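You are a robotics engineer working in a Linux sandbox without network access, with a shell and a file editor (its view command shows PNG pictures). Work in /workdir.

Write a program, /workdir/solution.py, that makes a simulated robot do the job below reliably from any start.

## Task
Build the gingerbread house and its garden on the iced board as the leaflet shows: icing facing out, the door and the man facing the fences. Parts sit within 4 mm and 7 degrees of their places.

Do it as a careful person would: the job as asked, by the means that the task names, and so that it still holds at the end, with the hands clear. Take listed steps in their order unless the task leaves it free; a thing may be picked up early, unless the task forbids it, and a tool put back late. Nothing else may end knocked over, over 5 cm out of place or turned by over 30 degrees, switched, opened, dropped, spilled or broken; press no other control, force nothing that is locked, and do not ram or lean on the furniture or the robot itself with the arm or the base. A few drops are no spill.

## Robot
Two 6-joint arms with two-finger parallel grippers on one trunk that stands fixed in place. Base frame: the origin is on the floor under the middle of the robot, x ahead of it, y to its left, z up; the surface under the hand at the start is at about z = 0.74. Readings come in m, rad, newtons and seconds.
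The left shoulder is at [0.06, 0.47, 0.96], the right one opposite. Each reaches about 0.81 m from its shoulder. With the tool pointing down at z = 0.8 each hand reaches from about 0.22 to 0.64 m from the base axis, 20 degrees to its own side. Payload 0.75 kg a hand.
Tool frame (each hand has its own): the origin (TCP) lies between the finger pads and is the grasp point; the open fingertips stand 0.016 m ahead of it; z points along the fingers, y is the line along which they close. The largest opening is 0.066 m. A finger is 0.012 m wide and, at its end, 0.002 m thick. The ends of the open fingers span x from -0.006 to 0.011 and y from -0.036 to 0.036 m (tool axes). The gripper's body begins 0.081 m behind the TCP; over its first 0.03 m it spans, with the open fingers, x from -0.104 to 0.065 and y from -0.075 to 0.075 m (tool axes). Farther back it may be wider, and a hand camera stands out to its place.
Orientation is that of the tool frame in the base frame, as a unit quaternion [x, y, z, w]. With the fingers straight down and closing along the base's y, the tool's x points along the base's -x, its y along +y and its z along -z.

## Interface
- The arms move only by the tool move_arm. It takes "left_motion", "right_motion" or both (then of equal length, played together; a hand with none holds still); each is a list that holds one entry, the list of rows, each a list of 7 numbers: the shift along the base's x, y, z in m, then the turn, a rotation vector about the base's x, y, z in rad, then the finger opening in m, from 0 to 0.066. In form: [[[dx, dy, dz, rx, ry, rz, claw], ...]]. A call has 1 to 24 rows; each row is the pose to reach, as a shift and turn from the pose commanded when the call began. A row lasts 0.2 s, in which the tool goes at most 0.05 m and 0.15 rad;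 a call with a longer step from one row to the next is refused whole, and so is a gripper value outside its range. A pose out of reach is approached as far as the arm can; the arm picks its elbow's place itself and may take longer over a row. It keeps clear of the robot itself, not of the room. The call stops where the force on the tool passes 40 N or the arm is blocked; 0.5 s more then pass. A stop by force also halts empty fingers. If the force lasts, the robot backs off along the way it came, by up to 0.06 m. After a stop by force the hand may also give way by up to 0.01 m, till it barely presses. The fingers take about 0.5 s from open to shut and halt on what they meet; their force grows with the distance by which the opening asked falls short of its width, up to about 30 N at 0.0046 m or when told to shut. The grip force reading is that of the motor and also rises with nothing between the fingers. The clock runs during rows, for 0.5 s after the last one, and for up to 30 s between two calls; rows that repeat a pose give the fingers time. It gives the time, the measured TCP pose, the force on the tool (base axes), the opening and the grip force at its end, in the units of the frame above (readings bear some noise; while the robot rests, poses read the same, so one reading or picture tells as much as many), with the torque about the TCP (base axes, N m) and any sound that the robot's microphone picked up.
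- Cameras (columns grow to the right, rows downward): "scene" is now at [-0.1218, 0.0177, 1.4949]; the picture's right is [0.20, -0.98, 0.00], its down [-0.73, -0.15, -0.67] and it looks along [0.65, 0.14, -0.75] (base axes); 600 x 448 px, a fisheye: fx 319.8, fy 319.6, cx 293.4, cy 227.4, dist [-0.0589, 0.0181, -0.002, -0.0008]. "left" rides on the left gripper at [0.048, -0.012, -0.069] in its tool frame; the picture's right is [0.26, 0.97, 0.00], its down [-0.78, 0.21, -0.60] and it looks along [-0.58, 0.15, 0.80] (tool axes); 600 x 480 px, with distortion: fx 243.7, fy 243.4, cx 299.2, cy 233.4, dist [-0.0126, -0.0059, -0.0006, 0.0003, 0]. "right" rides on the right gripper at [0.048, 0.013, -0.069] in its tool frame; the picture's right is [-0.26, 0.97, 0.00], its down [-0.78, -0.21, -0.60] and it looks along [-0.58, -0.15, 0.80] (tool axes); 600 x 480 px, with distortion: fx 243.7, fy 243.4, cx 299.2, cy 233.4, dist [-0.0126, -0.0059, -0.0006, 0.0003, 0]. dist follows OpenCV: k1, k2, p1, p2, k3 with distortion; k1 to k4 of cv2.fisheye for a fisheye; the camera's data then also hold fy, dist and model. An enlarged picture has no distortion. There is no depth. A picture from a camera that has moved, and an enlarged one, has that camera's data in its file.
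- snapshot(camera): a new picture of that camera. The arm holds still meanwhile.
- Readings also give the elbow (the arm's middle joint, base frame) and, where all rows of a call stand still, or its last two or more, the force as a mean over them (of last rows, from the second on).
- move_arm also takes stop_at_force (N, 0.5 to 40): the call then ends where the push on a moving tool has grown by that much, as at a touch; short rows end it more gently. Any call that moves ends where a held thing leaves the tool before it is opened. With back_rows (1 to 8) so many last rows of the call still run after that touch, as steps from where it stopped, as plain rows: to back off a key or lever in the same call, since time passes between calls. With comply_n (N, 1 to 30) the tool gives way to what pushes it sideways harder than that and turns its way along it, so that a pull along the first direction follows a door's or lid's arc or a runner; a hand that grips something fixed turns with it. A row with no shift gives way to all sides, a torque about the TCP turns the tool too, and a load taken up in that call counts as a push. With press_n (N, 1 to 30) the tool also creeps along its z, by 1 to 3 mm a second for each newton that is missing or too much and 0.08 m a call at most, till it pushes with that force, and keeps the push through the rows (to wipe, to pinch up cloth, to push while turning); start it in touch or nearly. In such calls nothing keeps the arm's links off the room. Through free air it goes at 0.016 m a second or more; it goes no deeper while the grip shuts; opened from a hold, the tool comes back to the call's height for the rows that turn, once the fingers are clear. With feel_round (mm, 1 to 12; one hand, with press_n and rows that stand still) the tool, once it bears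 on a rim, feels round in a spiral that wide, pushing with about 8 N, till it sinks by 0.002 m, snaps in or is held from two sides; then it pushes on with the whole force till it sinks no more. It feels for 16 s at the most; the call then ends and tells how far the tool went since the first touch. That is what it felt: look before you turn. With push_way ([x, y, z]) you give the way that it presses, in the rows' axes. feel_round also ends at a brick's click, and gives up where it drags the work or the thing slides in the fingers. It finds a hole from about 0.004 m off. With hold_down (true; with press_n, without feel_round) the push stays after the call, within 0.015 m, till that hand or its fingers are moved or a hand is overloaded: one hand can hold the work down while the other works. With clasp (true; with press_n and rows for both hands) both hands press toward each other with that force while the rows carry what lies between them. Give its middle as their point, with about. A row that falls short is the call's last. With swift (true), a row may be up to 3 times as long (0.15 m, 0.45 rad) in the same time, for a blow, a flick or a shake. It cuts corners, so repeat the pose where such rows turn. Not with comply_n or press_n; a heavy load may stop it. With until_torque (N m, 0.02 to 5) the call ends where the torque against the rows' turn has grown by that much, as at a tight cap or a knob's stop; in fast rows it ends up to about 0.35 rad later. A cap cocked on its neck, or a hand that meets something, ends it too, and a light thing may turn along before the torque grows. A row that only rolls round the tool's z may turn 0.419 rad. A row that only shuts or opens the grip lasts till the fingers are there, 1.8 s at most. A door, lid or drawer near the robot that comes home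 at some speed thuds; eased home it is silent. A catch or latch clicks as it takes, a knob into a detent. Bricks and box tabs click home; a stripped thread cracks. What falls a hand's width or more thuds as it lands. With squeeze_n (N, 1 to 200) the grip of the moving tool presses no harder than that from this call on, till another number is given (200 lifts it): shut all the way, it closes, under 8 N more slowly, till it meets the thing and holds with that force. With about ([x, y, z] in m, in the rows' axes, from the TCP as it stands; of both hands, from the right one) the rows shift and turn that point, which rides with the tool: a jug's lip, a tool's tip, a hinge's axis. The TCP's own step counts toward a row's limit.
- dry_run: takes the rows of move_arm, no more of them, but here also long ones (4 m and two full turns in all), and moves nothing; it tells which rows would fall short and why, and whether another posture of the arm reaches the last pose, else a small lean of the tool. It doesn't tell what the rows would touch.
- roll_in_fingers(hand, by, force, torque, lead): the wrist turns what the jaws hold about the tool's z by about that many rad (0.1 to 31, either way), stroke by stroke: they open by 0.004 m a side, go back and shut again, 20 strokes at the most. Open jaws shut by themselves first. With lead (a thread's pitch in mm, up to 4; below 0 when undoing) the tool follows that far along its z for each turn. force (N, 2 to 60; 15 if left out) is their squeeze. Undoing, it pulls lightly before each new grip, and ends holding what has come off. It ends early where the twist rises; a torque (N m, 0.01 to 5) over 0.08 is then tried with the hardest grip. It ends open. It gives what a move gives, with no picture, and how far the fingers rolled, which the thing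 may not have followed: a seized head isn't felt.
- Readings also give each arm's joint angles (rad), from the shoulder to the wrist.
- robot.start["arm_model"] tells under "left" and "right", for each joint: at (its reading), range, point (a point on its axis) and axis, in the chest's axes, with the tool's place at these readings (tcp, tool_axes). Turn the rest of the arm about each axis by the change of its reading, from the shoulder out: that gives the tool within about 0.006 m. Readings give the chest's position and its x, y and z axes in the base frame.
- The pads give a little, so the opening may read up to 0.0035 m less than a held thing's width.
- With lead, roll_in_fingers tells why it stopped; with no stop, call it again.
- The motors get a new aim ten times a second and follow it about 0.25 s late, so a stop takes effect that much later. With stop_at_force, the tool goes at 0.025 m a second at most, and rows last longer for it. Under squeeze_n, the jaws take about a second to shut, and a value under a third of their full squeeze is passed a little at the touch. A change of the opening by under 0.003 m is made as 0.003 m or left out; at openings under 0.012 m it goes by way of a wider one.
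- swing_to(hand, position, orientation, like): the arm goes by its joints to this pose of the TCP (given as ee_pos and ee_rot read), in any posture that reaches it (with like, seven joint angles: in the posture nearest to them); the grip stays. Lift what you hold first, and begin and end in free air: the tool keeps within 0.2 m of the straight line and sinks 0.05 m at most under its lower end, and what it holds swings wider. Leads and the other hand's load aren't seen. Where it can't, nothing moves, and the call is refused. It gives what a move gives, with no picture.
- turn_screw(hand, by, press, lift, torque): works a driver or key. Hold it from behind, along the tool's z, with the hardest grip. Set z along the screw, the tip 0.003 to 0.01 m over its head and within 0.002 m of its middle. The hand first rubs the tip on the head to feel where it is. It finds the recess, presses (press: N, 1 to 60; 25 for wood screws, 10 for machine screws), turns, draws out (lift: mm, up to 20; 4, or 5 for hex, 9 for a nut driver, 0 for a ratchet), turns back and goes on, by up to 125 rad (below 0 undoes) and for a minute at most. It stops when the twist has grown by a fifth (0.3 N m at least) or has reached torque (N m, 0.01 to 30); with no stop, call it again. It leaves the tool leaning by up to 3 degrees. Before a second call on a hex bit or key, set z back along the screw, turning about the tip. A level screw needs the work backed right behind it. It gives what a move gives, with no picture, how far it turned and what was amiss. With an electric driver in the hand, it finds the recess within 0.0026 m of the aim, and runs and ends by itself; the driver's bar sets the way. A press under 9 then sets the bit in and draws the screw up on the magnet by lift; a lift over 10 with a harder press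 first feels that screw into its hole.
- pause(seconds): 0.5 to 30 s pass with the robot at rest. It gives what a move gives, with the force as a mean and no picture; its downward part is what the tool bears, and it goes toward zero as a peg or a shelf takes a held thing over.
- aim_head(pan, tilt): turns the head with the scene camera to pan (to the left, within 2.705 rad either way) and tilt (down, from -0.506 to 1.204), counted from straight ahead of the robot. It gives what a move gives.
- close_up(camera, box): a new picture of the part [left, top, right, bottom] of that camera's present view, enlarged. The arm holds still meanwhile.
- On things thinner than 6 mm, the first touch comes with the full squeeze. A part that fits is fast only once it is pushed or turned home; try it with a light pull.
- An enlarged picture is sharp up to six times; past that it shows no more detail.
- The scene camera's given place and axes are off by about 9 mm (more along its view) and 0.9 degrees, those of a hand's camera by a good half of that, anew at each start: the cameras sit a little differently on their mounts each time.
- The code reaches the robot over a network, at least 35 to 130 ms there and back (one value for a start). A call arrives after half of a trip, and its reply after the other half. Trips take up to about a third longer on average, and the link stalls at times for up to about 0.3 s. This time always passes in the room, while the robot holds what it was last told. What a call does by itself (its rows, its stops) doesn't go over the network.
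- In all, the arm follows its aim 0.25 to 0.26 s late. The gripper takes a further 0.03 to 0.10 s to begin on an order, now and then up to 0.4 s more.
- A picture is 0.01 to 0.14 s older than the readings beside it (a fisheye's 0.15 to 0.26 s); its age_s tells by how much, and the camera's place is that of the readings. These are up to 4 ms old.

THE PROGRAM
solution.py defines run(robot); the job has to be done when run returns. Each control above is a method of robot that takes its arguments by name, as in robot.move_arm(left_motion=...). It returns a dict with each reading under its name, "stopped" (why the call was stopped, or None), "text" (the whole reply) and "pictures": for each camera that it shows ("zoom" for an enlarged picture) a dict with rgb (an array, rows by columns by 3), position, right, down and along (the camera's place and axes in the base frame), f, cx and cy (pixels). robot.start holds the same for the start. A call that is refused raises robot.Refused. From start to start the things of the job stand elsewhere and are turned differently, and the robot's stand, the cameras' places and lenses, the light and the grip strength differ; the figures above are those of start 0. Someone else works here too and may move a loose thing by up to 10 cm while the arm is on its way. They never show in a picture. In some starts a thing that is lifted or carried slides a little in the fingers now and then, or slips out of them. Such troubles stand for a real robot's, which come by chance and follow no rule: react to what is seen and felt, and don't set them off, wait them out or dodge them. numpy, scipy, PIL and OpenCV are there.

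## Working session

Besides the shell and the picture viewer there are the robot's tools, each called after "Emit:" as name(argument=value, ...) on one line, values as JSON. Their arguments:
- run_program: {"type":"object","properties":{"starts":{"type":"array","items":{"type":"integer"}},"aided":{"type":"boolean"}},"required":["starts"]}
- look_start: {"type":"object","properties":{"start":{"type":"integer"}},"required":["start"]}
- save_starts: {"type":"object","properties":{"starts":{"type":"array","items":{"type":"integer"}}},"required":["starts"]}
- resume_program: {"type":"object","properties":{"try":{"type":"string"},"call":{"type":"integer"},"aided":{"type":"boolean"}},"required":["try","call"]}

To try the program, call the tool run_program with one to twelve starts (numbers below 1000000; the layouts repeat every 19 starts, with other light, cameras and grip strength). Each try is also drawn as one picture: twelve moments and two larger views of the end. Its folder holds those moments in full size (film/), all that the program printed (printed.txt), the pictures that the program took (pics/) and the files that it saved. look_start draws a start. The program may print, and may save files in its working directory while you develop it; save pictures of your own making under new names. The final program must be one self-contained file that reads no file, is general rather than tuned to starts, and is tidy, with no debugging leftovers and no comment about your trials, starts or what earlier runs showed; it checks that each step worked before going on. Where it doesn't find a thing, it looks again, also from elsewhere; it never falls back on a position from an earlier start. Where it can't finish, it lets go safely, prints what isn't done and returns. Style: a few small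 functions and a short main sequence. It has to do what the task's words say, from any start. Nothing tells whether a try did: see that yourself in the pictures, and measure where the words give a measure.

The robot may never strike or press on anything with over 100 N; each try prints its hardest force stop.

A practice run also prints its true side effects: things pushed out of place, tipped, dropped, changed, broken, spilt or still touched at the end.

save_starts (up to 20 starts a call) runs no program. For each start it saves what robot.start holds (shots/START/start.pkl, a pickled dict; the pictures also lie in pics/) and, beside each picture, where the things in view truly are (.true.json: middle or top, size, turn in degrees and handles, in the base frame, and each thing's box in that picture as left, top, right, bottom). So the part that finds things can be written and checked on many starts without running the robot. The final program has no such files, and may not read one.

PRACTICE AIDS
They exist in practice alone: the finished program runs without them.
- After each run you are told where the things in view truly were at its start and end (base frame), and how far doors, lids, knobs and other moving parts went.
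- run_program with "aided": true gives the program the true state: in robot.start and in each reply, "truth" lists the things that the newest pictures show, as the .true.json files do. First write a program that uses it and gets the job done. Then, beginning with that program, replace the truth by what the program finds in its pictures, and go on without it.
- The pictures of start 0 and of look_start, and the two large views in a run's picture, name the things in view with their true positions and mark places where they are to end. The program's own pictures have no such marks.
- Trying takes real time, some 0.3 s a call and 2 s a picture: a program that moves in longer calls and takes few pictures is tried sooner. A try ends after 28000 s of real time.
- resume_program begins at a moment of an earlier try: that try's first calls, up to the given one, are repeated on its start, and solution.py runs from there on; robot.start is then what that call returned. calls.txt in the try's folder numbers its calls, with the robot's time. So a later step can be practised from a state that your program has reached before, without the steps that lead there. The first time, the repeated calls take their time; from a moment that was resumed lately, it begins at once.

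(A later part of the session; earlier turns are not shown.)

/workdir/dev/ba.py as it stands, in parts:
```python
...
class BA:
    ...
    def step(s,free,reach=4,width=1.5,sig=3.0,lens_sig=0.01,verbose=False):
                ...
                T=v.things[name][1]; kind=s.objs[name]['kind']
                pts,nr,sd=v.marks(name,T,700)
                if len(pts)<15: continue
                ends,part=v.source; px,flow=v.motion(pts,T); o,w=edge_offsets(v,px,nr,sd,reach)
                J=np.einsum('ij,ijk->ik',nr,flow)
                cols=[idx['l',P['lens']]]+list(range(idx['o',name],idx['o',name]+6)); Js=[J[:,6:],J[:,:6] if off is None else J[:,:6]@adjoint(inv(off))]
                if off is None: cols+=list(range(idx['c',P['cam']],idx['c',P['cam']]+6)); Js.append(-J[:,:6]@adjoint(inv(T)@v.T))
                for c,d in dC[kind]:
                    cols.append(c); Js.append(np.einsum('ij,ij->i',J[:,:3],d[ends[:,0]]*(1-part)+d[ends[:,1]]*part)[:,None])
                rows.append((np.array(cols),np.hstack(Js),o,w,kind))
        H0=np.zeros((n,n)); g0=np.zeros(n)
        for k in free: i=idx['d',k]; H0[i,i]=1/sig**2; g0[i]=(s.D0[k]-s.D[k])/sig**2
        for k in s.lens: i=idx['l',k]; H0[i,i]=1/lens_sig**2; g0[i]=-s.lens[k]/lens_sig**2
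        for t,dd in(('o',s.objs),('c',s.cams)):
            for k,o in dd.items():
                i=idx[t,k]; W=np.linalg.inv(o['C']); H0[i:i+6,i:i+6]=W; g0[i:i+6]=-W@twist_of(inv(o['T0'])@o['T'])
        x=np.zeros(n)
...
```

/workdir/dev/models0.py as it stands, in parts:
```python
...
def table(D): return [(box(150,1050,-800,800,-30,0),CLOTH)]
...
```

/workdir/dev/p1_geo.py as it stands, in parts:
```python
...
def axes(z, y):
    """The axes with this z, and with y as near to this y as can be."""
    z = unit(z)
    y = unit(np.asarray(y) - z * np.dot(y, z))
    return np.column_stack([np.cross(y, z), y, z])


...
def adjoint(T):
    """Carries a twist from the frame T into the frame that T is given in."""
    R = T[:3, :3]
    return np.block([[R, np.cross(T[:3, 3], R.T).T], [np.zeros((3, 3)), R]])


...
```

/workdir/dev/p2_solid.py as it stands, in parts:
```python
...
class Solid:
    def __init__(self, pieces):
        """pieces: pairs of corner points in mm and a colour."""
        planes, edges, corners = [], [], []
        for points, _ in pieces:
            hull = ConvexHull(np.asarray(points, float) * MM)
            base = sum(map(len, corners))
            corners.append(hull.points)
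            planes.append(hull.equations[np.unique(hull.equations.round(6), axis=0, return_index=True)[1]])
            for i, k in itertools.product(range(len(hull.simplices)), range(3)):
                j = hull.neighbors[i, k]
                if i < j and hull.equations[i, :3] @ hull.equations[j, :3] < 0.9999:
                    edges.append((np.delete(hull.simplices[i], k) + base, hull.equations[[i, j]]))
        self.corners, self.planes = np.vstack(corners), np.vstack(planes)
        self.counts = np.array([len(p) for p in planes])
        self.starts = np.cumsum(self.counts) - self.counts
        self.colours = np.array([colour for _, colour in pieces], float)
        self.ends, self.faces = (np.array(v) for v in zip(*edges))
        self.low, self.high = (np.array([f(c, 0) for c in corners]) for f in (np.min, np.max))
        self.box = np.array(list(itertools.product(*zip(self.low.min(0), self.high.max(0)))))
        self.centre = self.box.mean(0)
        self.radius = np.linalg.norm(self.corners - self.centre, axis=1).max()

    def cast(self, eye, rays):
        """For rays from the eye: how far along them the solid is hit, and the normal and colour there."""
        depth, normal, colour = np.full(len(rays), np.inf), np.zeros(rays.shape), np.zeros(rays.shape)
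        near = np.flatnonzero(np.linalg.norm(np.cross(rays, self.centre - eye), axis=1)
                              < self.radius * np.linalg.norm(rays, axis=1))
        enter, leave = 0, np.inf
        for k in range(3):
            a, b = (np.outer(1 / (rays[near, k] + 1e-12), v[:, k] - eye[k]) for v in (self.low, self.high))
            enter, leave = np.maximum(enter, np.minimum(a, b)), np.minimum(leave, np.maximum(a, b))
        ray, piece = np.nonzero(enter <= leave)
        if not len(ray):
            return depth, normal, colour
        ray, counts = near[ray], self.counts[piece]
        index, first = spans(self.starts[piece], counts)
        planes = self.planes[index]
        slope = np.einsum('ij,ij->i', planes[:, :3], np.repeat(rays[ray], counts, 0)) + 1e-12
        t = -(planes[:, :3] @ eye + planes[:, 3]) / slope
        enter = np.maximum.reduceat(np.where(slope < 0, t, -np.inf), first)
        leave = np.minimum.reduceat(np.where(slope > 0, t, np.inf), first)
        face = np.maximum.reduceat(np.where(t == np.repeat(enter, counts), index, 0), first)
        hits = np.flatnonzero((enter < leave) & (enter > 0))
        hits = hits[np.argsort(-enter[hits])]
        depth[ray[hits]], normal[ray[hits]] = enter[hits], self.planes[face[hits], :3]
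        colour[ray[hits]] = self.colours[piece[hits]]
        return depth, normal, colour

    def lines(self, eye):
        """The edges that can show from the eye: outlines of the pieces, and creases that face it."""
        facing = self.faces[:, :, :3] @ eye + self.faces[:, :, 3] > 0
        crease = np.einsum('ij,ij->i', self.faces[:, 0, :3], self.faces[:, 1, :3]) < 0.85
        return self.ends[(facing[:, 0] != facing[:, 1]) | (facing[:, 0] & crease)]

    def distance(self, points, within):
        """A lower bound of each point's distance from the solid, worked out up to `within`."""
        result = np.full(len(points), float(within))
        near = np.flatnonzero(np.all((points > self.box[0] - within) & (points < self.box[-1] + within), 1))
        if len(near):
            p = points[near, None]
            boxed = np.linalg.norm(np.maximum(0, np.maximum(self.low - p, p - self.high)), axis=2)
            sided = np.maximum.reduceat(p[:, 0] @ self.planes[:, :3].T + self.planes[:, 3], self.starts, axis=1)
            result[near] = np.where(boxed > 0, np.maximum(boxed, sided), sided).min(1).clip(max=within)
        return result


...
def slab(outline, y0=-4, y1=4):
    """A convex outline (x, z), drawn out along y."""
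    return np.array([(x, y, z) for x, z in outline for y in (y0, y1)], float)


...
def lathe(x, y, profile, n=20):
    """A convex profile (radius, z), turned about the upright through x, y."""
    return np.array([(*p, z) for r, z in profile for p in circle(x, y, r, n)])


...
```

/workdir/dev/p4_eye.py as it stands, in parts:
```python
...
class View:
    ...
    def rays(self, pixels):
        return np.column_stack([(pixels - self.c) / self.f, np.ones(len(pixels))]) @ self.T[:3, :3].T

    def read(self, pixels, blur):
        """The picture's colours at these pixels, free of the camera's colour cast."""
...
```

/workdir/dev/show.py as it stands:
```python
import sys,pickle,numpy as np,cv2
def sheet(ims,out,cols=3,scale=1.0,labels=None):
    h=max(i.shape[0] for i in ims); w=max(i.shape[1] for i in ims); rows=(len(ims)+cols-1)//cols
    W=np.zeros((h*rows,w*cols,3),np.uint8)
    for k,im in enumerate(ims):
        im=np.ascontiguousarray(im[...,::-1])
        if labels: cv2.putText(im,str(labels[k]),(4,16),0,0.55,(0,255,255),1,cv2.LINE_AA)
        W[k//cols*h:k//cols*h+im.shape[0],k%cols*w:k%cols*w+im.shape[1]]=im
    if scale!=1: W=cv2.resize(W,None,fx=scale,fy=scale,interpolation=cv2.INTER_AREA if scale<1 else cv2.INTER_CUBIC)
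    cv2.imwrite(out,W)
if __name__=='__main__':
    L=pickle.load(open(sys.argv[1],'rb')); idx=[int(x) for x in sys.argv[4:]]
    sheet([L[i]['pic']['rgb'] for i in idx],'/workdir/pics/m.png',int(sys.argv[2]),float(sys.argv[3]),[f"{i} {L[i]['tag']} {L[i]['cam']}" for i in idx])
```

View /workdir/pics/m.png

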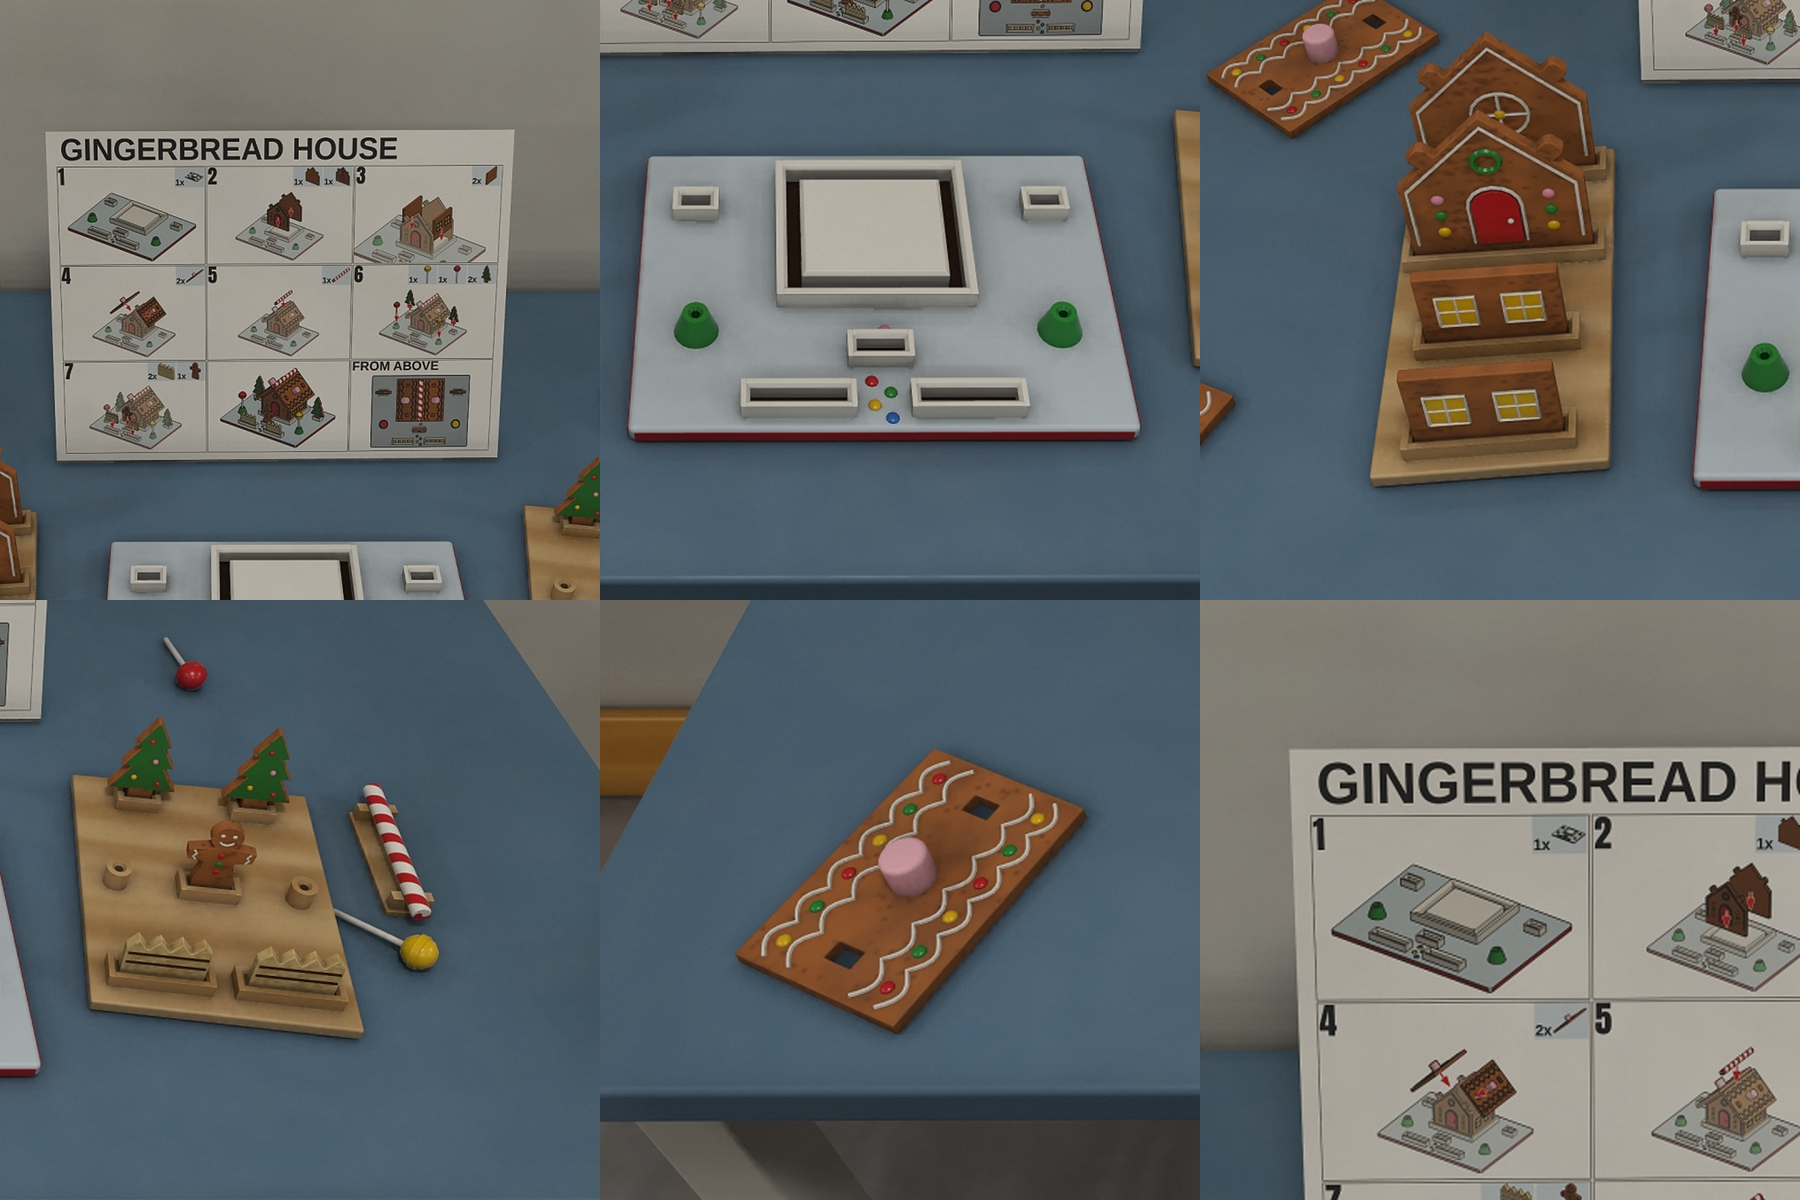

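View /workdir/pics/m2.png

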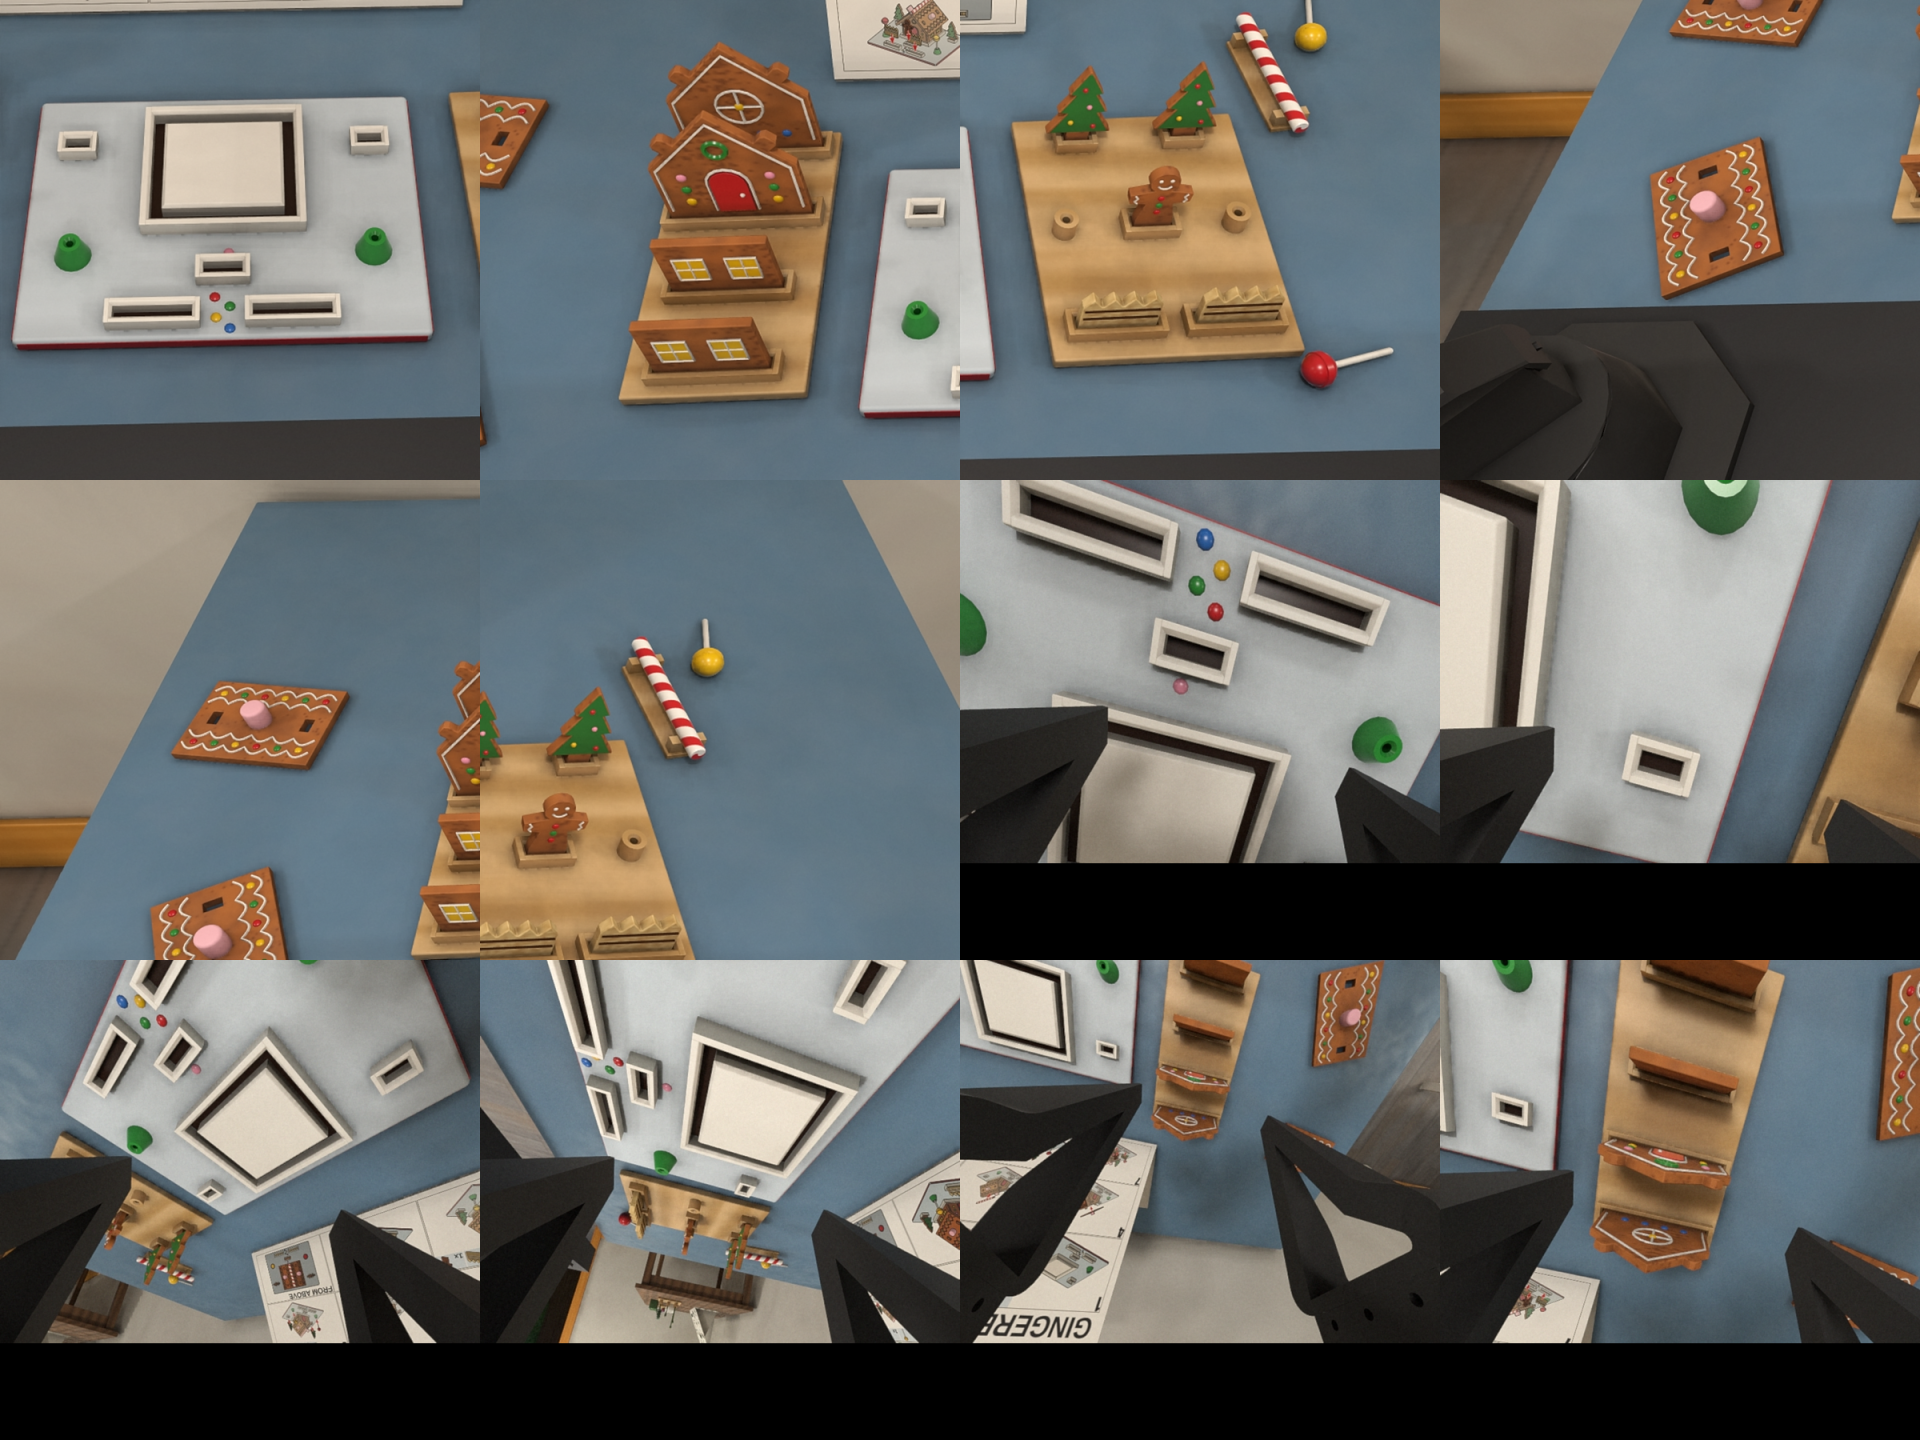

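```bash
mkdir -p /workdir/src && cd /workdir/src && cat > a_geo.py <<'EOF'
"""Builds the gingerbread house and its garden.

Models of the parts are matched to the pictures. A Kalman filter turns the matches into the poses of the parts
and the errors of the arms and cameras. For each part a planner then picks grips, with a hand-over or a stop on
the way where one arm can't do it all, and each step is checked before the next is planned.
"""
import functools
import itertools
from collections import namedtuple

import cv2
import numpy as np
from scipy.spatial import ConvexHull
from scipy.spatial.transform import Rotation

MM, DEG = 0.001, np.pi / 180
X, Y, Z = np.eye(3)
HERE = np.eye(4)
TABLE = 0.74


class Trouble(Exception):
    """A step didn't go as planned."""


# ---------------------------------------------------------------- poses (4 x 4) and twists (shift, turn)

def norm(v):
    return np.linalg.norm(v, axis=-1)


def unit(v):
    return np.asarray(v, float) / np.maximum(norm(v), 1e-12)[..., None]


def rot(v):
    return cv2.Rodrigues(np.asarray(v, float))[0]


def rotvec(R):
    return Rotation.from_matrix(R).as_rotvec()


def pose(p=(0, 0, 0), R=np.eye(3)):
    T = np.eye(4)
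    T[:3, :3], T[:3, 3] = R, p
    return T


def at(x=0, y=0, z=0, yaw=0):
    """A pose given in mm and degrees."""
    return pose(np.array([x, y, z]) * MM, rot(Z * yaw * DEG))


def turn(axis, angles):
    """The poses that are turned by these angles about the axis 0, 1 or 2."""
    T = np.tile(HERE, (*np.shape(angles), 1, 1))
    i, j = (axis + 1) % 3, (axis + 2) % 3
    T[..., i, i] = T[..., j, j] = np.cos(angles)
    T[..., j, i], T[..., i, j] = np.sin(angles), -np.sin(angles)
    return T


def inv(T):
    return np.linalg.inv(T)


def apply(T, points):
    """Points carried by a pose, or by each of a row of poses."""
    return np.asarray(points) @ T[..., :3, :3].swapaxes(-1, -2) + (T[:3, 3] if T.ndim == 2 else T[:, None, :3, 3])


def axes(z, y):
    """The axes with this z, and with y as near to this y as can be."""
    z = unit(z)
    y = unit(np.asarray(y) - z * np.dot(y, z))
    return np.column_stack([np.cross(y, z), y, z])


def nudge(twist):
    return pose(twist[:3], rot(twist[3:]))


def twist_of(T):
    return np.r_[T[:3, 3], rotvec(T[:3, :3])]


def adjoint(T):
    """Carries a twist from the frame T into the frame that T is given in."""
    R = T[:3, :3]
    return np.block([[R, np.cross(T[:3, 3], R.T).T], [np.zeros((3, 3)), R]])


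def spread(mm, degrees, T=HERE):
    """The covariance of a twist that has these standard deviations in the frame T."""
    root = adjoint(T) * np.r_[np.broadcast_to(mm, 3) * MM, np.broadcast_to(degrees, 3) * DEG]
    return root @ root.T


def step_between(A, B):
    """The shift and the turn, in the base's axes, that lead from one pose to another."""
    return np.r_[B[:3, 3] - A[:3, 3], rotvec(B[:3, :3] @ A[:3, :3].T)]


def blend(A, B, share):
    step = share * step_between(A, B)
    return pose(A[:3, 3] + step[:3], rot(step[3:]) @ A[:3, :3])


# ---------------------------------------------------------------- solids made of coloured convex pieces

class Solid:
    def __init__(self, pieces):
        """pieces: pairs of corner points in mm and a colour."""
        self.hulls, edges, corners = [], [], []
        for points, _ in pieces:
            hull = ConvexHull(np.asarray(points, float) * MM)
            base = sum(map(len, corners))
            corners.append(hull.points)
            self.hulls.append(hull.equations[np.unique(hull.equations.round(6), axis=0, return_index=True)[1]])
            for i, k in itertools.product(range(len(hull.simplices)), range(3)):
                j = hull.neighbors[i, k]
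                if i < j and hull.equations[i, :3] @ hull.equations[j, :3] < 0.9999:
                    edges.append((np.delete(hull.simplices[i], k) + base, hull.equations[[i, j]]))
        self.corners, self.planes = np.vstack(corners), np.vstack(self.hulls)
        self.counts = np.array([len(planes) for planes in self.hulls])
        self.colours = np.array([colour for _, colour in pieces], float)
        self.ends, self.faces = (np.array(v) for v in zip(*edges))
        self.low, self.high = (np.array([f(c, 0) for c in corners]) for f in (np.min, np.max))
        self.centre = (self.low.min(0) + self.high.max(0)) / 2
        self.radius = norm(self.corners - self.centre).max()

    @functools.cached_property
    def points(self):
        """Points strewn along the edges."""
        gap = max(4 * MM, self.radius / 14)
        points = np.vstack([np.linspace(a, b, int(norm(b - a) / gap) + 2) for a, b in self.corners[self.ends]])
        points = points[np.argsort(-norm(points - self.centre))]
        return points[np.unique((points / (0.7 * gap)).round(), axis=0, return_index=True)[1]]

    def cast(self, eye, rays):
        """For rays from the eye: how far along them the solid is hit, and the normal and colour there."""
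        depth, normal, colour = np.full(len(rays), np.inf), np.zeros(rays.shape), np.zeros(rays.shape)
        near = np.flatnonzero(norm(np.cross(rays, self.centre - eye)) < self.radius * norm(rays))
        enter, leave = 0, np.inf
        for k in range(3):
            a, b = (np.outer(1 / (rays[near, k] + 1e-12), v[:, k] - eye[k]) for v in (self.low, self.high))
            enter, leave = np.maximum(enter, np.minimum(a, b)), np.minimum(leave, np.maximum(a, b))
        ray, piece = np.nonzero(enter <= leave)
        if not len(ray):
            return depth, normal, colour
        ray, counts = near[ray], self.counts[piece]
        first = np.cumsum(counts) - counts
        index = np.repeat(np.cumsum(self.counts)[piece] - counts - first, counts) + np.arange(counts.sum())
        planes = self.planes[index]
        slope = np.einsum('ij,ij->i', planes[:, :3], np.repeat(rays[ray], counts, 0)) + 1e-12
        t = -(planes[:, :3] @ eye + planes[:, 3]) / slope
        enter = np.maximum.reduceat(np.where(slope < 0, t, -np.inf), first)
        leave = np.minimum.reduceat(np.where(slope > 0, t, np.inf), first)
        face = np.maximum.reduceat(np.where(t == np.repeat(enter, counts), index, 0), first)
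        hits = np.flatnonzero((enter < leave) & (enter > 0))
        hits = hits[np.argsort(-enter[hits])]
        depth[ray[hits]], normal[ray[hits]] = enter[hits], self.planes[face[hits], :3]
        colour[ray[hits]] = self.colours[piece[hits]]
        return depth, normal, colour

    def lines(self, eye):
        """The edges that can show from the eye: outlines of the pieces, and creases that face it."""
        facing = self.faces[:, :, :3] @ eye + self.faces[:, :, 3] > 0
        crease = np.einsum('ij,ij->i', self.faces[:, 0, :3], self.faces[:, 1, :3]) < 0.85
        return self.ends[(facing[:, 0] != facing[:, 1]) | (facing[:, 0] & crease)]

    def distance(self, points, within):
        """A lower bound of each point's distance from the solid, worked out up to `within`."""
        def inside(p, low, high):
            return np.flatnonzero(functools.reduce(np.logical_and, (
                np.abs(p[:, k] - (low[k] + high[k]) / 2) < (high[k] - low[k]) / 2 + within for k in range(3))))

        result = np.full(len(points), float(within))
        near = inside(points, self.low.min(0), self.high.max(0))
        points = points[near]
        for planes, low, high in zip(self.hulls, self.low, self.high) if len(near) else ():
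            close = inside(points, low, high)
            if len(close):
                boxed = norm(points[close] - points[close].clip(low, high))
                sided = (planes[:, :3] @ points[close].T + planes[:, 3:]).max(0)
                result[near[close]] = np.minimum(result[near[close]], np.where(boxed > 0, np.maximum(boxed, sided), sided))
        return result


def clearance(solid, poses, others, within, room=None):
    """How near a solid comes to the others (solid, pose) at each of its poses, or the lesser `room` known."""
    room = np.full(len(poses), float(within)) if room is None else room.copy()
    for other, T in others:
        local = inv(T) @ poses
        reach = solid.radius + within
        near = np.flatnonzero((other.distance(apply(local, [solid.centre])[:, 0], reach) < reach) & (room > 0))
        for batch in np.array_split(near, len(near) // 100 + 1) if len(near) else ():
            for a, b, between in (solid, other, local[batch]), (other, solid, inv(local[batch])):
                gaps = b.distance(apply(between, a.points).reshape(-1, 3), within)
                room[batch] = np.minimum(room[batch], gaps.reshape(len(batch), -1).min(1))
    return room


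def box(x0, x1, y0, y1, z0, z1):
    return np.array(list(itertools.product((x0, x1), (y0, y1), (z0, z1))), float)


def slab(outline, y0=-4, y1=4):
    """A convex outline (x, z), drawn out along y."""
    return np.array([(x, y, z) for x, z in outline for y in (y0, y1)], float)


def arc(x, y, r, start=0, end=360, n=16):
    return [(x + r * np.cos(a), y + r * np.sin(a)) for a in np.linspace(start, end, n + 1) * DEG]


def lathe(x, y, profile, n=20):
    """A convex profile (radius, z), turned about the upright through x, y."""
    return np.array([(*p, z) for r, z in profile for p in arc(x, y, r, n=n)[1:]])


def both_sides(outline):
    return [(side * x, z) for x, z in outline for side in (1, -1)]


def mirrored(points):
    return [np.asarray(points, float) * (side, 1, 1) for side in (1, -1)]
EOF
cat > b_shapes.py <<'EOF'


# ---------------------------------------------------------------- the kit (mm; x to the right, y to the back, z up)

WALL, CLOTH, PLATE, ICING = (170, 165, 155), (88, 113, 136), (200, 203, 205), (236, 228, 214)
BISCUIT, WOOD, WAFER, COCOA = (178, 104, 55), (205, 165, 108), (200, 170, 100), (80, 45, 25)
RED, YELLOW, GREEN, BLUE = (185, 28, 35), (220, 170, 25), (45, 130, 48), (45, 95, 180)
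PINK, PAPER, DARK, BLACK = (238, 175, 190), (205, 203, 197), (45, 32, 30), (42, 42, 42)
SPINS = turn(2, np.arange(0, 360, 15) * DEG)
LYING = turn(0, np.array([-90, 90]) * DEG)

# Where a part can be gripped: the point between the pads, the line along which they close, the width there,
# how far the fingertips reach past the point, and how much worse this grip is than the best.
Pinch = namedtuple('Pinch', 'point axis width depth cost')


class Kind:
    """body: its pieces; icing: pieces that only show; turns: the turns that leave it the same;
    rests: how it can lie; steady: it always stands level on the table."""

    def __init__(self, name, body, icing=(), pinches=(), turns=HERE[None], rests=LYING, steady=False):
        self.name, self.pinches, self.turns, self.steady = name, pinches, turns, steady
        self.core, self.look = Solid(body), Solid([*body, *icing])
        self.round = len(turns) >= len(SPINS)
        self.rests = [pose([*-apply(T, self.core.centre)[:2], -apply(T, self.core.corners)[:, 2].min()]) @ T
                      for T in (HERE[None] if steady else rests)]


def socket(x, y, half_x, base, colour, floor, half_y=4, wall=5.5, height=12.4):
    """A slot: four walls that are chamfered inside at the top, and its floor."""
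    profile = (0.5, 0), (0.5, height - 2.4), (3, height), (0.5 + wall, height), (0.5 + wall, 0)
    corners = (1, 1), (1, -1), (-1, -1), (-1, 1), (1, 1)
    walls = [[(x + i * (half_x + out), y + j * (half_y + out), base + z) for out, z in profile for i, j in pair]
             for pair in itertools.pairwise(corners)]
    bottom = box(x - half_x - 0.5, x + half_x + 0.5, y - half_y - 0.5, y + half_y + 0.5, base - 1, base + 0.5)
    return [(points, colour) for points in walls] + [(bottom, floor)]


def sweet(x, y, z, r, colour):
    return lathe(x, y, [(0.8 * r, z), (r, z + 0.2 * r), (0.75 * r, z + 0.42 * r), (0.3 * r, z + 0.56 * r)], 12), colour


def stud(x, z, r, colour):
    """A sweet on a part's front."""
    return sweet(x, z, 4.1, r, colour)[0][:, [0, 2, 1]] * (1, -1, 1), colour


def piping(path, r=1.3, colour=ICING):
    """A line of icing on a part's front."""
    section = (1, 0), (1, 0.5), (0.45, 1.1), (-0.45, 1.1), (-1, 0.5), (-1, 0)
    lines = [(a, b, unit(b - a)[::-1] * (r, -r)) for a, b in itertools.pairwise(np.array(path, float))]
    return [([(p[0] + s * n[0], -4 - h * r, p[1] + s * n[1]) for p in (a, b) for s, h in section], colour)
            for a, b, n in lines]


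def by_faces(middle, points):
    """Pinches across a flat part's faces; they are the better, the nearer they lie over its middle."""
    return [Pinch((side * x, 0, z), Y, 8, 7, 0.02 * x + 0.01 * abs(z - middle))
            for x, z in points for side in ((1, -1) if x else (1,))]


def by_edges(x, z, axis, width, cost):
    return [Pinch((x, 0, z), axis, width, depth, cost + extra) for depth, extra in ((7, 0), (2, 1))]


def iced_board():
    def bevelled(x, y0, y1, z0, z1, bevel):
        return np.vstack([box(-x, x, y0, y1, z0, z1 - bevel), box(bevel - x, x - bevel, y0 + bevel, y1 - bevel, z0, z1)])

    body = [(bevelled(149.8, -111.8, 111.8, 0, 11.8, 1.5), PLATE), (bevelled(46.5, -6.5, 76.5, 11.8, 26.6, 2.5), ICING)]
    body += socket(0, 35, 55, 12, ICING, DARK, 50, 7, 14.5) + socket(0, -58, 14, 12, ICING, DARK)
    for side in 1, -1:
        body += socket(side * 115, 60, 9, 12, ICING, DARK) + socket(side * 50, -94, 28, 12, ICING, DARK)
        body += [(lathe(side * 112, -40, [(13.6, 11.8), (7.9, 30.7)]), GREEN)]
    icing = [(box(-150.1, 150.1, -108, 108, 0, 9.6), RED), (box(-146, 146, -112.1, 112.1, 0, 9.6), RED)]
    icing += [sweet(x, y, 11.8, 4.1, colour) for x, y, colour in
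              ((-6, -78, RED), (5, -86, GREEN), (-5, -95, YELLOW), (5, -104, BLUE), (4, -40, PINK))]
    return Kind('iced board', body, icing, steady=True)


def stand(name, half_x, half_y, slots, more=()):
    sockets = [piece for kind, x, y in slots for piece in socket(x, y, half_width(kind), 10, WOOD, (110, 80, 50))]
    return Kind(name, [(box(-half_x, half_x, -half_y, half_y, 0, 10), WOOD), *sockets, *more], steady=True)


def half_width(kind):
    """Half the width of a flat part's foot."""
    return kind.core.corners[kind.core.corners[:, 2] < MM, 0].max() / MM


def gable(name, icing):
    down, out = unit([1, -1]), unit([1, 1])
    foot = np.array([0, APEX]) + PEG * down
    peg = slab([foot + s * w * down + h * out for w, h in ((6.4, -1), (6.4, 8), (4.8, 11.7)) for s in (1, -1)])
    body = [slab([*both_sides([(55, 0), (55, APEX - 55)]), (0, APEX)]), *mirrored(peg)]
    border = piping([(-50.3, 18.2), (-50.3, 64.4), (0, 113.7), (50.3, 64.4), (50.3, 18.2)])
    pinches = by_faces(75, [(0, 100), (0, 76), (24, 76), (40, 54), (40, 26)])
    x, z = foot + 5 * out
    pinches += [p for side in (1, -1) for p in by_edges(side * x, z, unit([side, 0, -1]), 13, 6)]
    return Kind(name, [(points, BISCUIT) for points in body], border + icing, pinches)


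def door_gable():
    icing = [(slab([(15.2, 17.6), *arc(0, 48.5, 15.2, 0, 180, 8), (-15.2, 17.6)], -4.6, -3.9), RED)]
    icing += piping([(16.2, 18.2), *arc(0, 48.5, 16.2, 0, 180, 8), (-16.2, 18.2)]) + piping(arc(0, 86.8, 8, n=10), 1.8, GREEN)
    icing += [stud(x, 29 + 14.1 * k, 3.9, colour) for x in (33, -33) for k, colour in enumerate((YELLOW, GREEN, PINK))]
    return gable('door gable', icing)


def window_gable():
    icing = piping(arc(0, 58.6, 18)) + piping([(-18, 58.6), (18, 58.6)], 1.1) + piping([(0, 40.6), (0, 76.6)], 1.1)
    return gable('window gable', icing + [stud(0, 58.6, 3.6, YELLOW)] + [stud(x, 27, 3.9, BLUE) for x in (-30, -10, 10, 30)])


def side_wall():
    icing = [(box(x - 11, x + 11, -4.3, -3.9, 23, 47), YELLOW) for x in (-19, 19)]
    for x, k in itertools.product((-19, 19), (-1, 0, 1)):
        icing += piping([(x - 11, 35 + 12 * k), (x + 11, 35 + 12 * k)], 1) + piping([(x + 11 * k, 23), (x + 11 * k, 47)], 1)
    pinches = by_faces(45, [(0, 51), (0, 34), (16, 51), (29, 50), (29, 28), (0, 12)]) + by_edges(0, 31.5, Z, 63, 5)
    return Kind('side wall', [(box(-41, 41, -4, 4, 0, 63), BISCUIT)], icing, pinches)


def tree():
    tiers = [(23.9, 18), (11.2, 40.3)], [(18.6, 40.3), (7.5, 60.7)], [(12.7, 60.7), (0.8, 85)]
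    body = [(slab(both_sides(outline)), BISCUIT) for outline in ([(9, 0), (9, 18)], *tiers)]
    icing = [(slab(both_sides([(max(x - 1.1, 0.1), min(z, 83)) for x, z in tier]), -4.3, -3.9), GREEN) for tier in tiers]
    icing += [stud(x, z, 2.3, colour) for x, z, colour in ((-1, 65, RED), (5, 46, PINK), (-7, 29, YELLOW), (11, 24, RED))]
    return Kind('tree', body, icing, by_faces(48, [(0, 64), (0, 47), (0, 28), (10, 25), (0, 10)]) + by_edges(0, 9, X, 18, 3))


def man():
    outlines = (both_sides([(14, 0), (14, 8.5), (11, 35)]), arc(0, 58.3, 10.7)[1:],
                both_sides([(21.8, 35), (23, 44.7), (11, 46.8), (4, 48.8)]))
    icing = [stud(0, 24.8 + 8.1 * k, 2.5, colour) for k, colour in enumerate((RED, GREEN, RED))]
    icing += [stud(x, 60.6, 1.6, ICING) for x in (-4, 4)] + piping(arc(0, 57.3, 5.5, 205, 335, 3), 1)
    pinches = by_faces(45, [(0, 58), (0, 41), (14, 40), (0, 16)])
    pinches += by_edges(0, 58.3, X, 21, 0.8) + by_edges(0, 41, X, 46, 1.2) + by_edges(0, 24, X, 24, 2)
    return Kind('man', [(slab(outline), BISCUIT) for outline in outlines], icing, pinches)


def fence():
    body = [box(-28, 28, -4, 4, 0, 30.2), *(slab([(x - 7, 30.2), (x + 7, 30.2), (x, 42)]) for x in (-21, -7, 7, 21))]
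    icing = [(box(-26.4, 26.4, -4.2, 4.2, z - 1.9, z + 1.9), COCOA) for z in (19.4, 28.7)]
    pinches = by_faces(25, [(0, 25), (7, 27), (19, 26), (0, 10)]) + by_edges(0, 21, X, 56, 2)
    return Kind('fence', [(points, WAFER) for points in body], icing, pinches, SPINS[::12])


def roof():
    plate = mirrored(box(7.8, 47.5, -66, 66, 0, 8)) + [box(-7.8, 7.8, *y, 0, 8) for y in ((-66, -51), (-41, 41), (51, 66))]
    body = [(points, BISCUIT) for points in plate] + [(lathe(0, 0, [(10.9, 8), (10.9, 25.5), (9, 27.5)]), PINK)]
    icing = [sweet(s * 31, s * (2.5 - k) * 20.6, 8, 3.5, (YELLOW, GREEN, RED)[k % 3]) for s in (1, -1) for k in range(6)]
    pinches = [Pinch((0, 0, 20), T[:3, 0], 22, 7, 0) for T in SPINS[:12]]
    pinches += [Pinch((x, y, 4), Z, 8, 6, 4) for x, y in ((36, 0), (24, 57), (-24, 57))]
    rests = [HERE, *(turn(1, np.array([150, 210]) * DEG)), *(turn(0, np.array([160]) * DEG))]
    return Kind('roof', body, icing, pinches, SPINS[::12], rests)


def lollipop(name, colour):
    head = lathe(0, 0, [(r, 63.4 + z) for r, z in arc(0, 0, 11.4, -80, 80, 8)], 16)
    body = [(head, colour), (lathe(0, 0, [(12.3, 61.2), (12.3, 65.6)], 16), colour),
            (lathe(0, 0, [(1.1, 0), (2.2, 1.8), (2.2, 63)], 12), ICING)]
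    pinches = [Pinch((0, 0, 63.4), X, 24, 6, 0), Pinch((0, 0, 38), X, 4.4, 4, 2.5), Pinch((0, 0, 22), X, 4.4, 4, 3)]
    pinches += [Pinch((0, 0, 63.4), unit([1, 0, slant]), 23, 6, 1.5) for slant in (0.7, -0.7)]
    return Kind(name, body, (), pinches, SPINS, turn(0, np.array([81, 91, 102, 118, 139]) * DEG))


def candy_stick():
    pinches = [Pinch((0, 0, z), X, 13, 3.5, 0.03 * z) for z in (0, 22, 45)]
    body = [(lathe(0, 0, [(6.5, -63), (6.5, 63)]), (215, 208, 200))]
    return Kind('candy stick', body, (), pinches, np.vstack([SPINS, SPINS @ turn(0, np.pi)]), LYING[:1])


def candy_rest():
    blocks = [p for y in (-45, 45) for p in mirrored(slab([(0, 0), (16, 0), (16, 13), (6.6, 13), (0, 10)], y - 4, y + 4))]
    return Kind('candy rest', [(points, WOOD) for points in (box(-16, 16, -51.4, 51.4, 0, 4), *blocks)], steady=True)


def leaflet():
    sheet = apply(turn(0, -LEAN * DEG), box(-210, 210, 0, 2, 0, 297))
    return Kind('leaflet', [(sheet, PAPER)], steady=True)


APEX, PEG, LEAN = 120.8, 48, 20
DOOR, WINDOW, SIDE, TREE, MAN, FENCE = door_gable(), window_gable(), side_wall(), tree(), man(), fence()
ROOF, CANDY, RED_LOLLY, YELLOW_LOLLY = roof(), candy_stick(), lollipop('red lollipop', RED), lollipop('yellow lollipop', YELLOW)
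WALL_SLOTS = (SIDE, 0, -105), (SIDE, 0, -35), (DOOR, 0, 35), (WINDOW, 0, 105)
TRIM_SLOTS = (FENCE, -42, -85), (FENCE, 42, -85), (MAN, 0, 0), (TREE, -42, 85), (TREE, 42, 85)
HOLDERS = [(lathe(x, 0, [(8.9, 10), (8.9, 26.4)]), WOOD) for x in (-64, 64)]
BOARD, LEAFLET = iced_board(), leaflet()

# The things that hold parts at first, with their parts.
STANDS = {
    stand('wall stand', 66, 125, WALL_SLOTS): [(kind, at(x, y, 10.5)) for kind, x, y in WALL_SLOTS],
    stand('trimmings stand', 88, 110, TRIM_SLOTS, HOLDERS): [(kind, at(x, y, 10.5)) for kind, x, y in TRIM_SLOTS],
    candy_rest(): [(CANDY, at(z=18.5) @ LYING[0])],
}
LOOSE = ROOF, ROOF, RED_LOLLY, YELLOW_LOLLY

# A part's place on the board, and the way into it: the shifts (mm) from which it comes, the last one first.
Place = namedtuple('Place', 'kind local way')


def slot(kind, x, y, yaw=0):
    return Place(kind, at(x, y, 12.5, yaw), [(0, 0, 17), (0, 0, 42)])


def between_gables(side):
    return Place(SIDE, at(side * 51, 35, 12.5, side * 90), [(0, 0, 18), (side * 12, 0, 18), (side * 32, 0, 42)])


def on_pegs(side):
    local = at(0, 35, 12.5 + APEX) @ turn(1, side * 45 * DEG) @ at(side * PEG)
    return Place(ROOF, local, [local[:3, 2] * 15, local[:3, 2] * 40])


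def in_gumdrop(kind, side):
    return Place(kind, at(side * 112, -40, 13), [(0, 0, 21), (0, 0, 45)])


STEPS = [
    [slot(WINDOW, 0, 81, 180), slot(DOOR, 0, -11)],
    [between_gables(-1), between_gables(1)],
    [on_pegs(1), on_pegs(-1)],
    [Place(CANDY, at(0, 35, 12.5 + APEX + 8.6) @ LYING[0], [(0, 0, 8), (0, 0, 35)])],
    [slot(TREE, -115, 60), slot(TREE, 115, 60), in_gumdrop(RED_LOLLY, -1), in_gumdrop(YELLOW_LOLLY, 1)],
    [slot(MAN, 0, -58), slot(FENCE, -50, -94), slot(FENCE, 50, -94)],
]
YARD = Place(ROOF, at(0, -81, 24.4, 90), [(0, 0, 8), (0, 0, 40)])  # a roof can lie on the empty front sockets


# ---------------------------------------------------------------- the robot's shape (mm)

TIP = 16.4


def finger_middle(z):
    """The tool's x of the fingers' middle line at the tool's z."""
    return 3.2 + 0.083 * (z - TIP)


@functools.cache
def fingers(gap):
    stations = ((TIP, 5, 5, -0.1, 1.4), (-33.5, 19.5, 18.7, 5.1, 24), (-48, 23, 23, 6.2, 27), (-60, 23, 23, 7.9, 27))
    rings = [[(finger_middle(z) + s * w, gap / 2 + y, z) for w, y in ((w0, y0), (w1, y1)) for s in (1, -1)]
             for z, w0, w1, y0, y1 in stations]
    return Solid([(np.vstack(part) * (1, side, 1), BLACK) for part in (rings[:2], rings[1:]) for side in (1, -1)])


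def palm(side):
    pieces = (box(-22, 22, -76, 76, -104, -75), box(-20, 20, -45, 45, -76, -60), box(-40, 24, -45, 45, -140, -104),
              box(-118, -40, -24, 24, -142, -93), box(-38, 38, -42, 42, -215, -140))
    camera = box(20, 66, -12 * side - 10, -12 * side + 10, -104, -72)
    return Solid([(points, BLACK) for points in pieces]), Solid([(camera, BLACK)])


FOREARM = Solid([(box(-38, 38, -44, 44, -30, 310), BLACK)])
UPPER_ARM = Solid([(np.vstack([box(-40, 40, -50, 50, 0, 300), box(40, 95, -50, 50, 260, 335)]), BLACK)])
TRUNK = Solid([(points, BLACK) for points in (box(-200, 180, -620, 620, 700, 835), box(-200, 195, -620, 620, 700, 800),
                                              *(lathe(60, y, [(100, 835), (65, 1000)], 8) for y in (-470, 470)))])
EOF
cd /workdir; for f in runs/004_start19/pics/00[4-9]*.json; do cat $f; echo; done; timeout 60 python3 -c "
import time; t=time.time()
exec(open('/workdir/src/a_geo.py').read()+open('/workdir/src/b_shapes.py').read())
print(time.time()-t)
for k in (BOARD,DOOR,SIDE,TREE,MAN,FENCE,ROOF,CANDY,RED_LOLLY,*STANDS): print(k.name,len(k.core.points),len(k.core.hulls),len(k.look.hulls))
print(len(fingers(20).points),len(palm(1)[0].points),len(FOREARM.points))
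"
```

```text
{"position": [-0.1204, -0.0001, 1.4941], "right": [-0.0017, -1.0, 0.0], "down": [-0.7524, 0.0013, -0.6588], "along": [0.6587, -0.0011, -0.7524], "f": 319.8, "cx": 293.4, "cy": 227.4, "fy": 319.6, "dist": [-0.0589, 0.0181, -0.002, -0.0008], "model": "fisheye", "age_s": 0.175}
{"position": [-0.1204, -0.0001, 1.4941], "right": [-0.0017, -1.0, 0.0], "down": [-0.7524, 0.0013, -0.6587], "along": [0.6587, -0.0011, -0.7524], "f": 743.6, "cx": 670.9, "cy": 277.9, "age_s": 0.169}
{"position": [-0.1204, -0.0001, 1.4941], "right": [-0.0017, -1.0, 0.0], "down": [-0.7524, 0.0013, -0.6587], "along": [0.6587, -0.0011, -0.7524], "f": 937.8, "cx": 301.2, "cy": 297.7, "age_s": 0.165}
{"position": [-0.1204, -0.0001, 1.4941], "right": [-0.0017, -1.0, 0.0], "down": [-0.7524, 0.0013, -0.6587], "along": [0.6587, -0.0011, -0.7524], "f": 710.6, "cx": -93.2, "cy": 278.2, "age_s": 0.162}
{"position": [-0.1204, -0.0001, 1.4941], "right": [-0.0017, -1.0, 0.0], "down": [-0.7524, 0.0013, -0.6587], "along": [0.6587, -0.0011, -0.7524], "f": 1376.0, "cx": 192.9, "cy": 731.4, "age_s": 0.179}
{"position": [-0.1204, -0.0001, 1.4941], "right": [-0.0017, -1.0, 0.0], "down": [-0.7524, 0.0013, -0.6587], "along": [0.6587, -0.0011, -0.7524], "f": 1781.1, "cx": 156.2, "cy": 260.8, "age_s": 0.166}
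1.0019233226776123
iced board 622 34 41
door gable 187 3 34
side wall 152 1 15
tree 183 4 11
man 190 3 11
fence 169 5 7
roof 380 6 18
candy stick 348 1 1
red lollipop 247 3 3
wall stand 516 21 21
trimmings stand 410 28 28
candy rest 264 5 5
380 454 156
```

```bash
cd /workdir/dev; timeout 60 python3 -c "
from show import sheet
import cv2
ims=[cv2.imread(f'/workdir/runs/004_start{s}/pics/004_scene.png')[...,::-1] for s in (21,27,28,30)]+[cv2.imread(f'/workdir/runs/004_start{s}/pics/005_zoom.png')[...,::-1] for s in (21,27)]
sheet(ims,'/workdir/pics/m.png',3,1.0)
"
```

```text
(no output)
```

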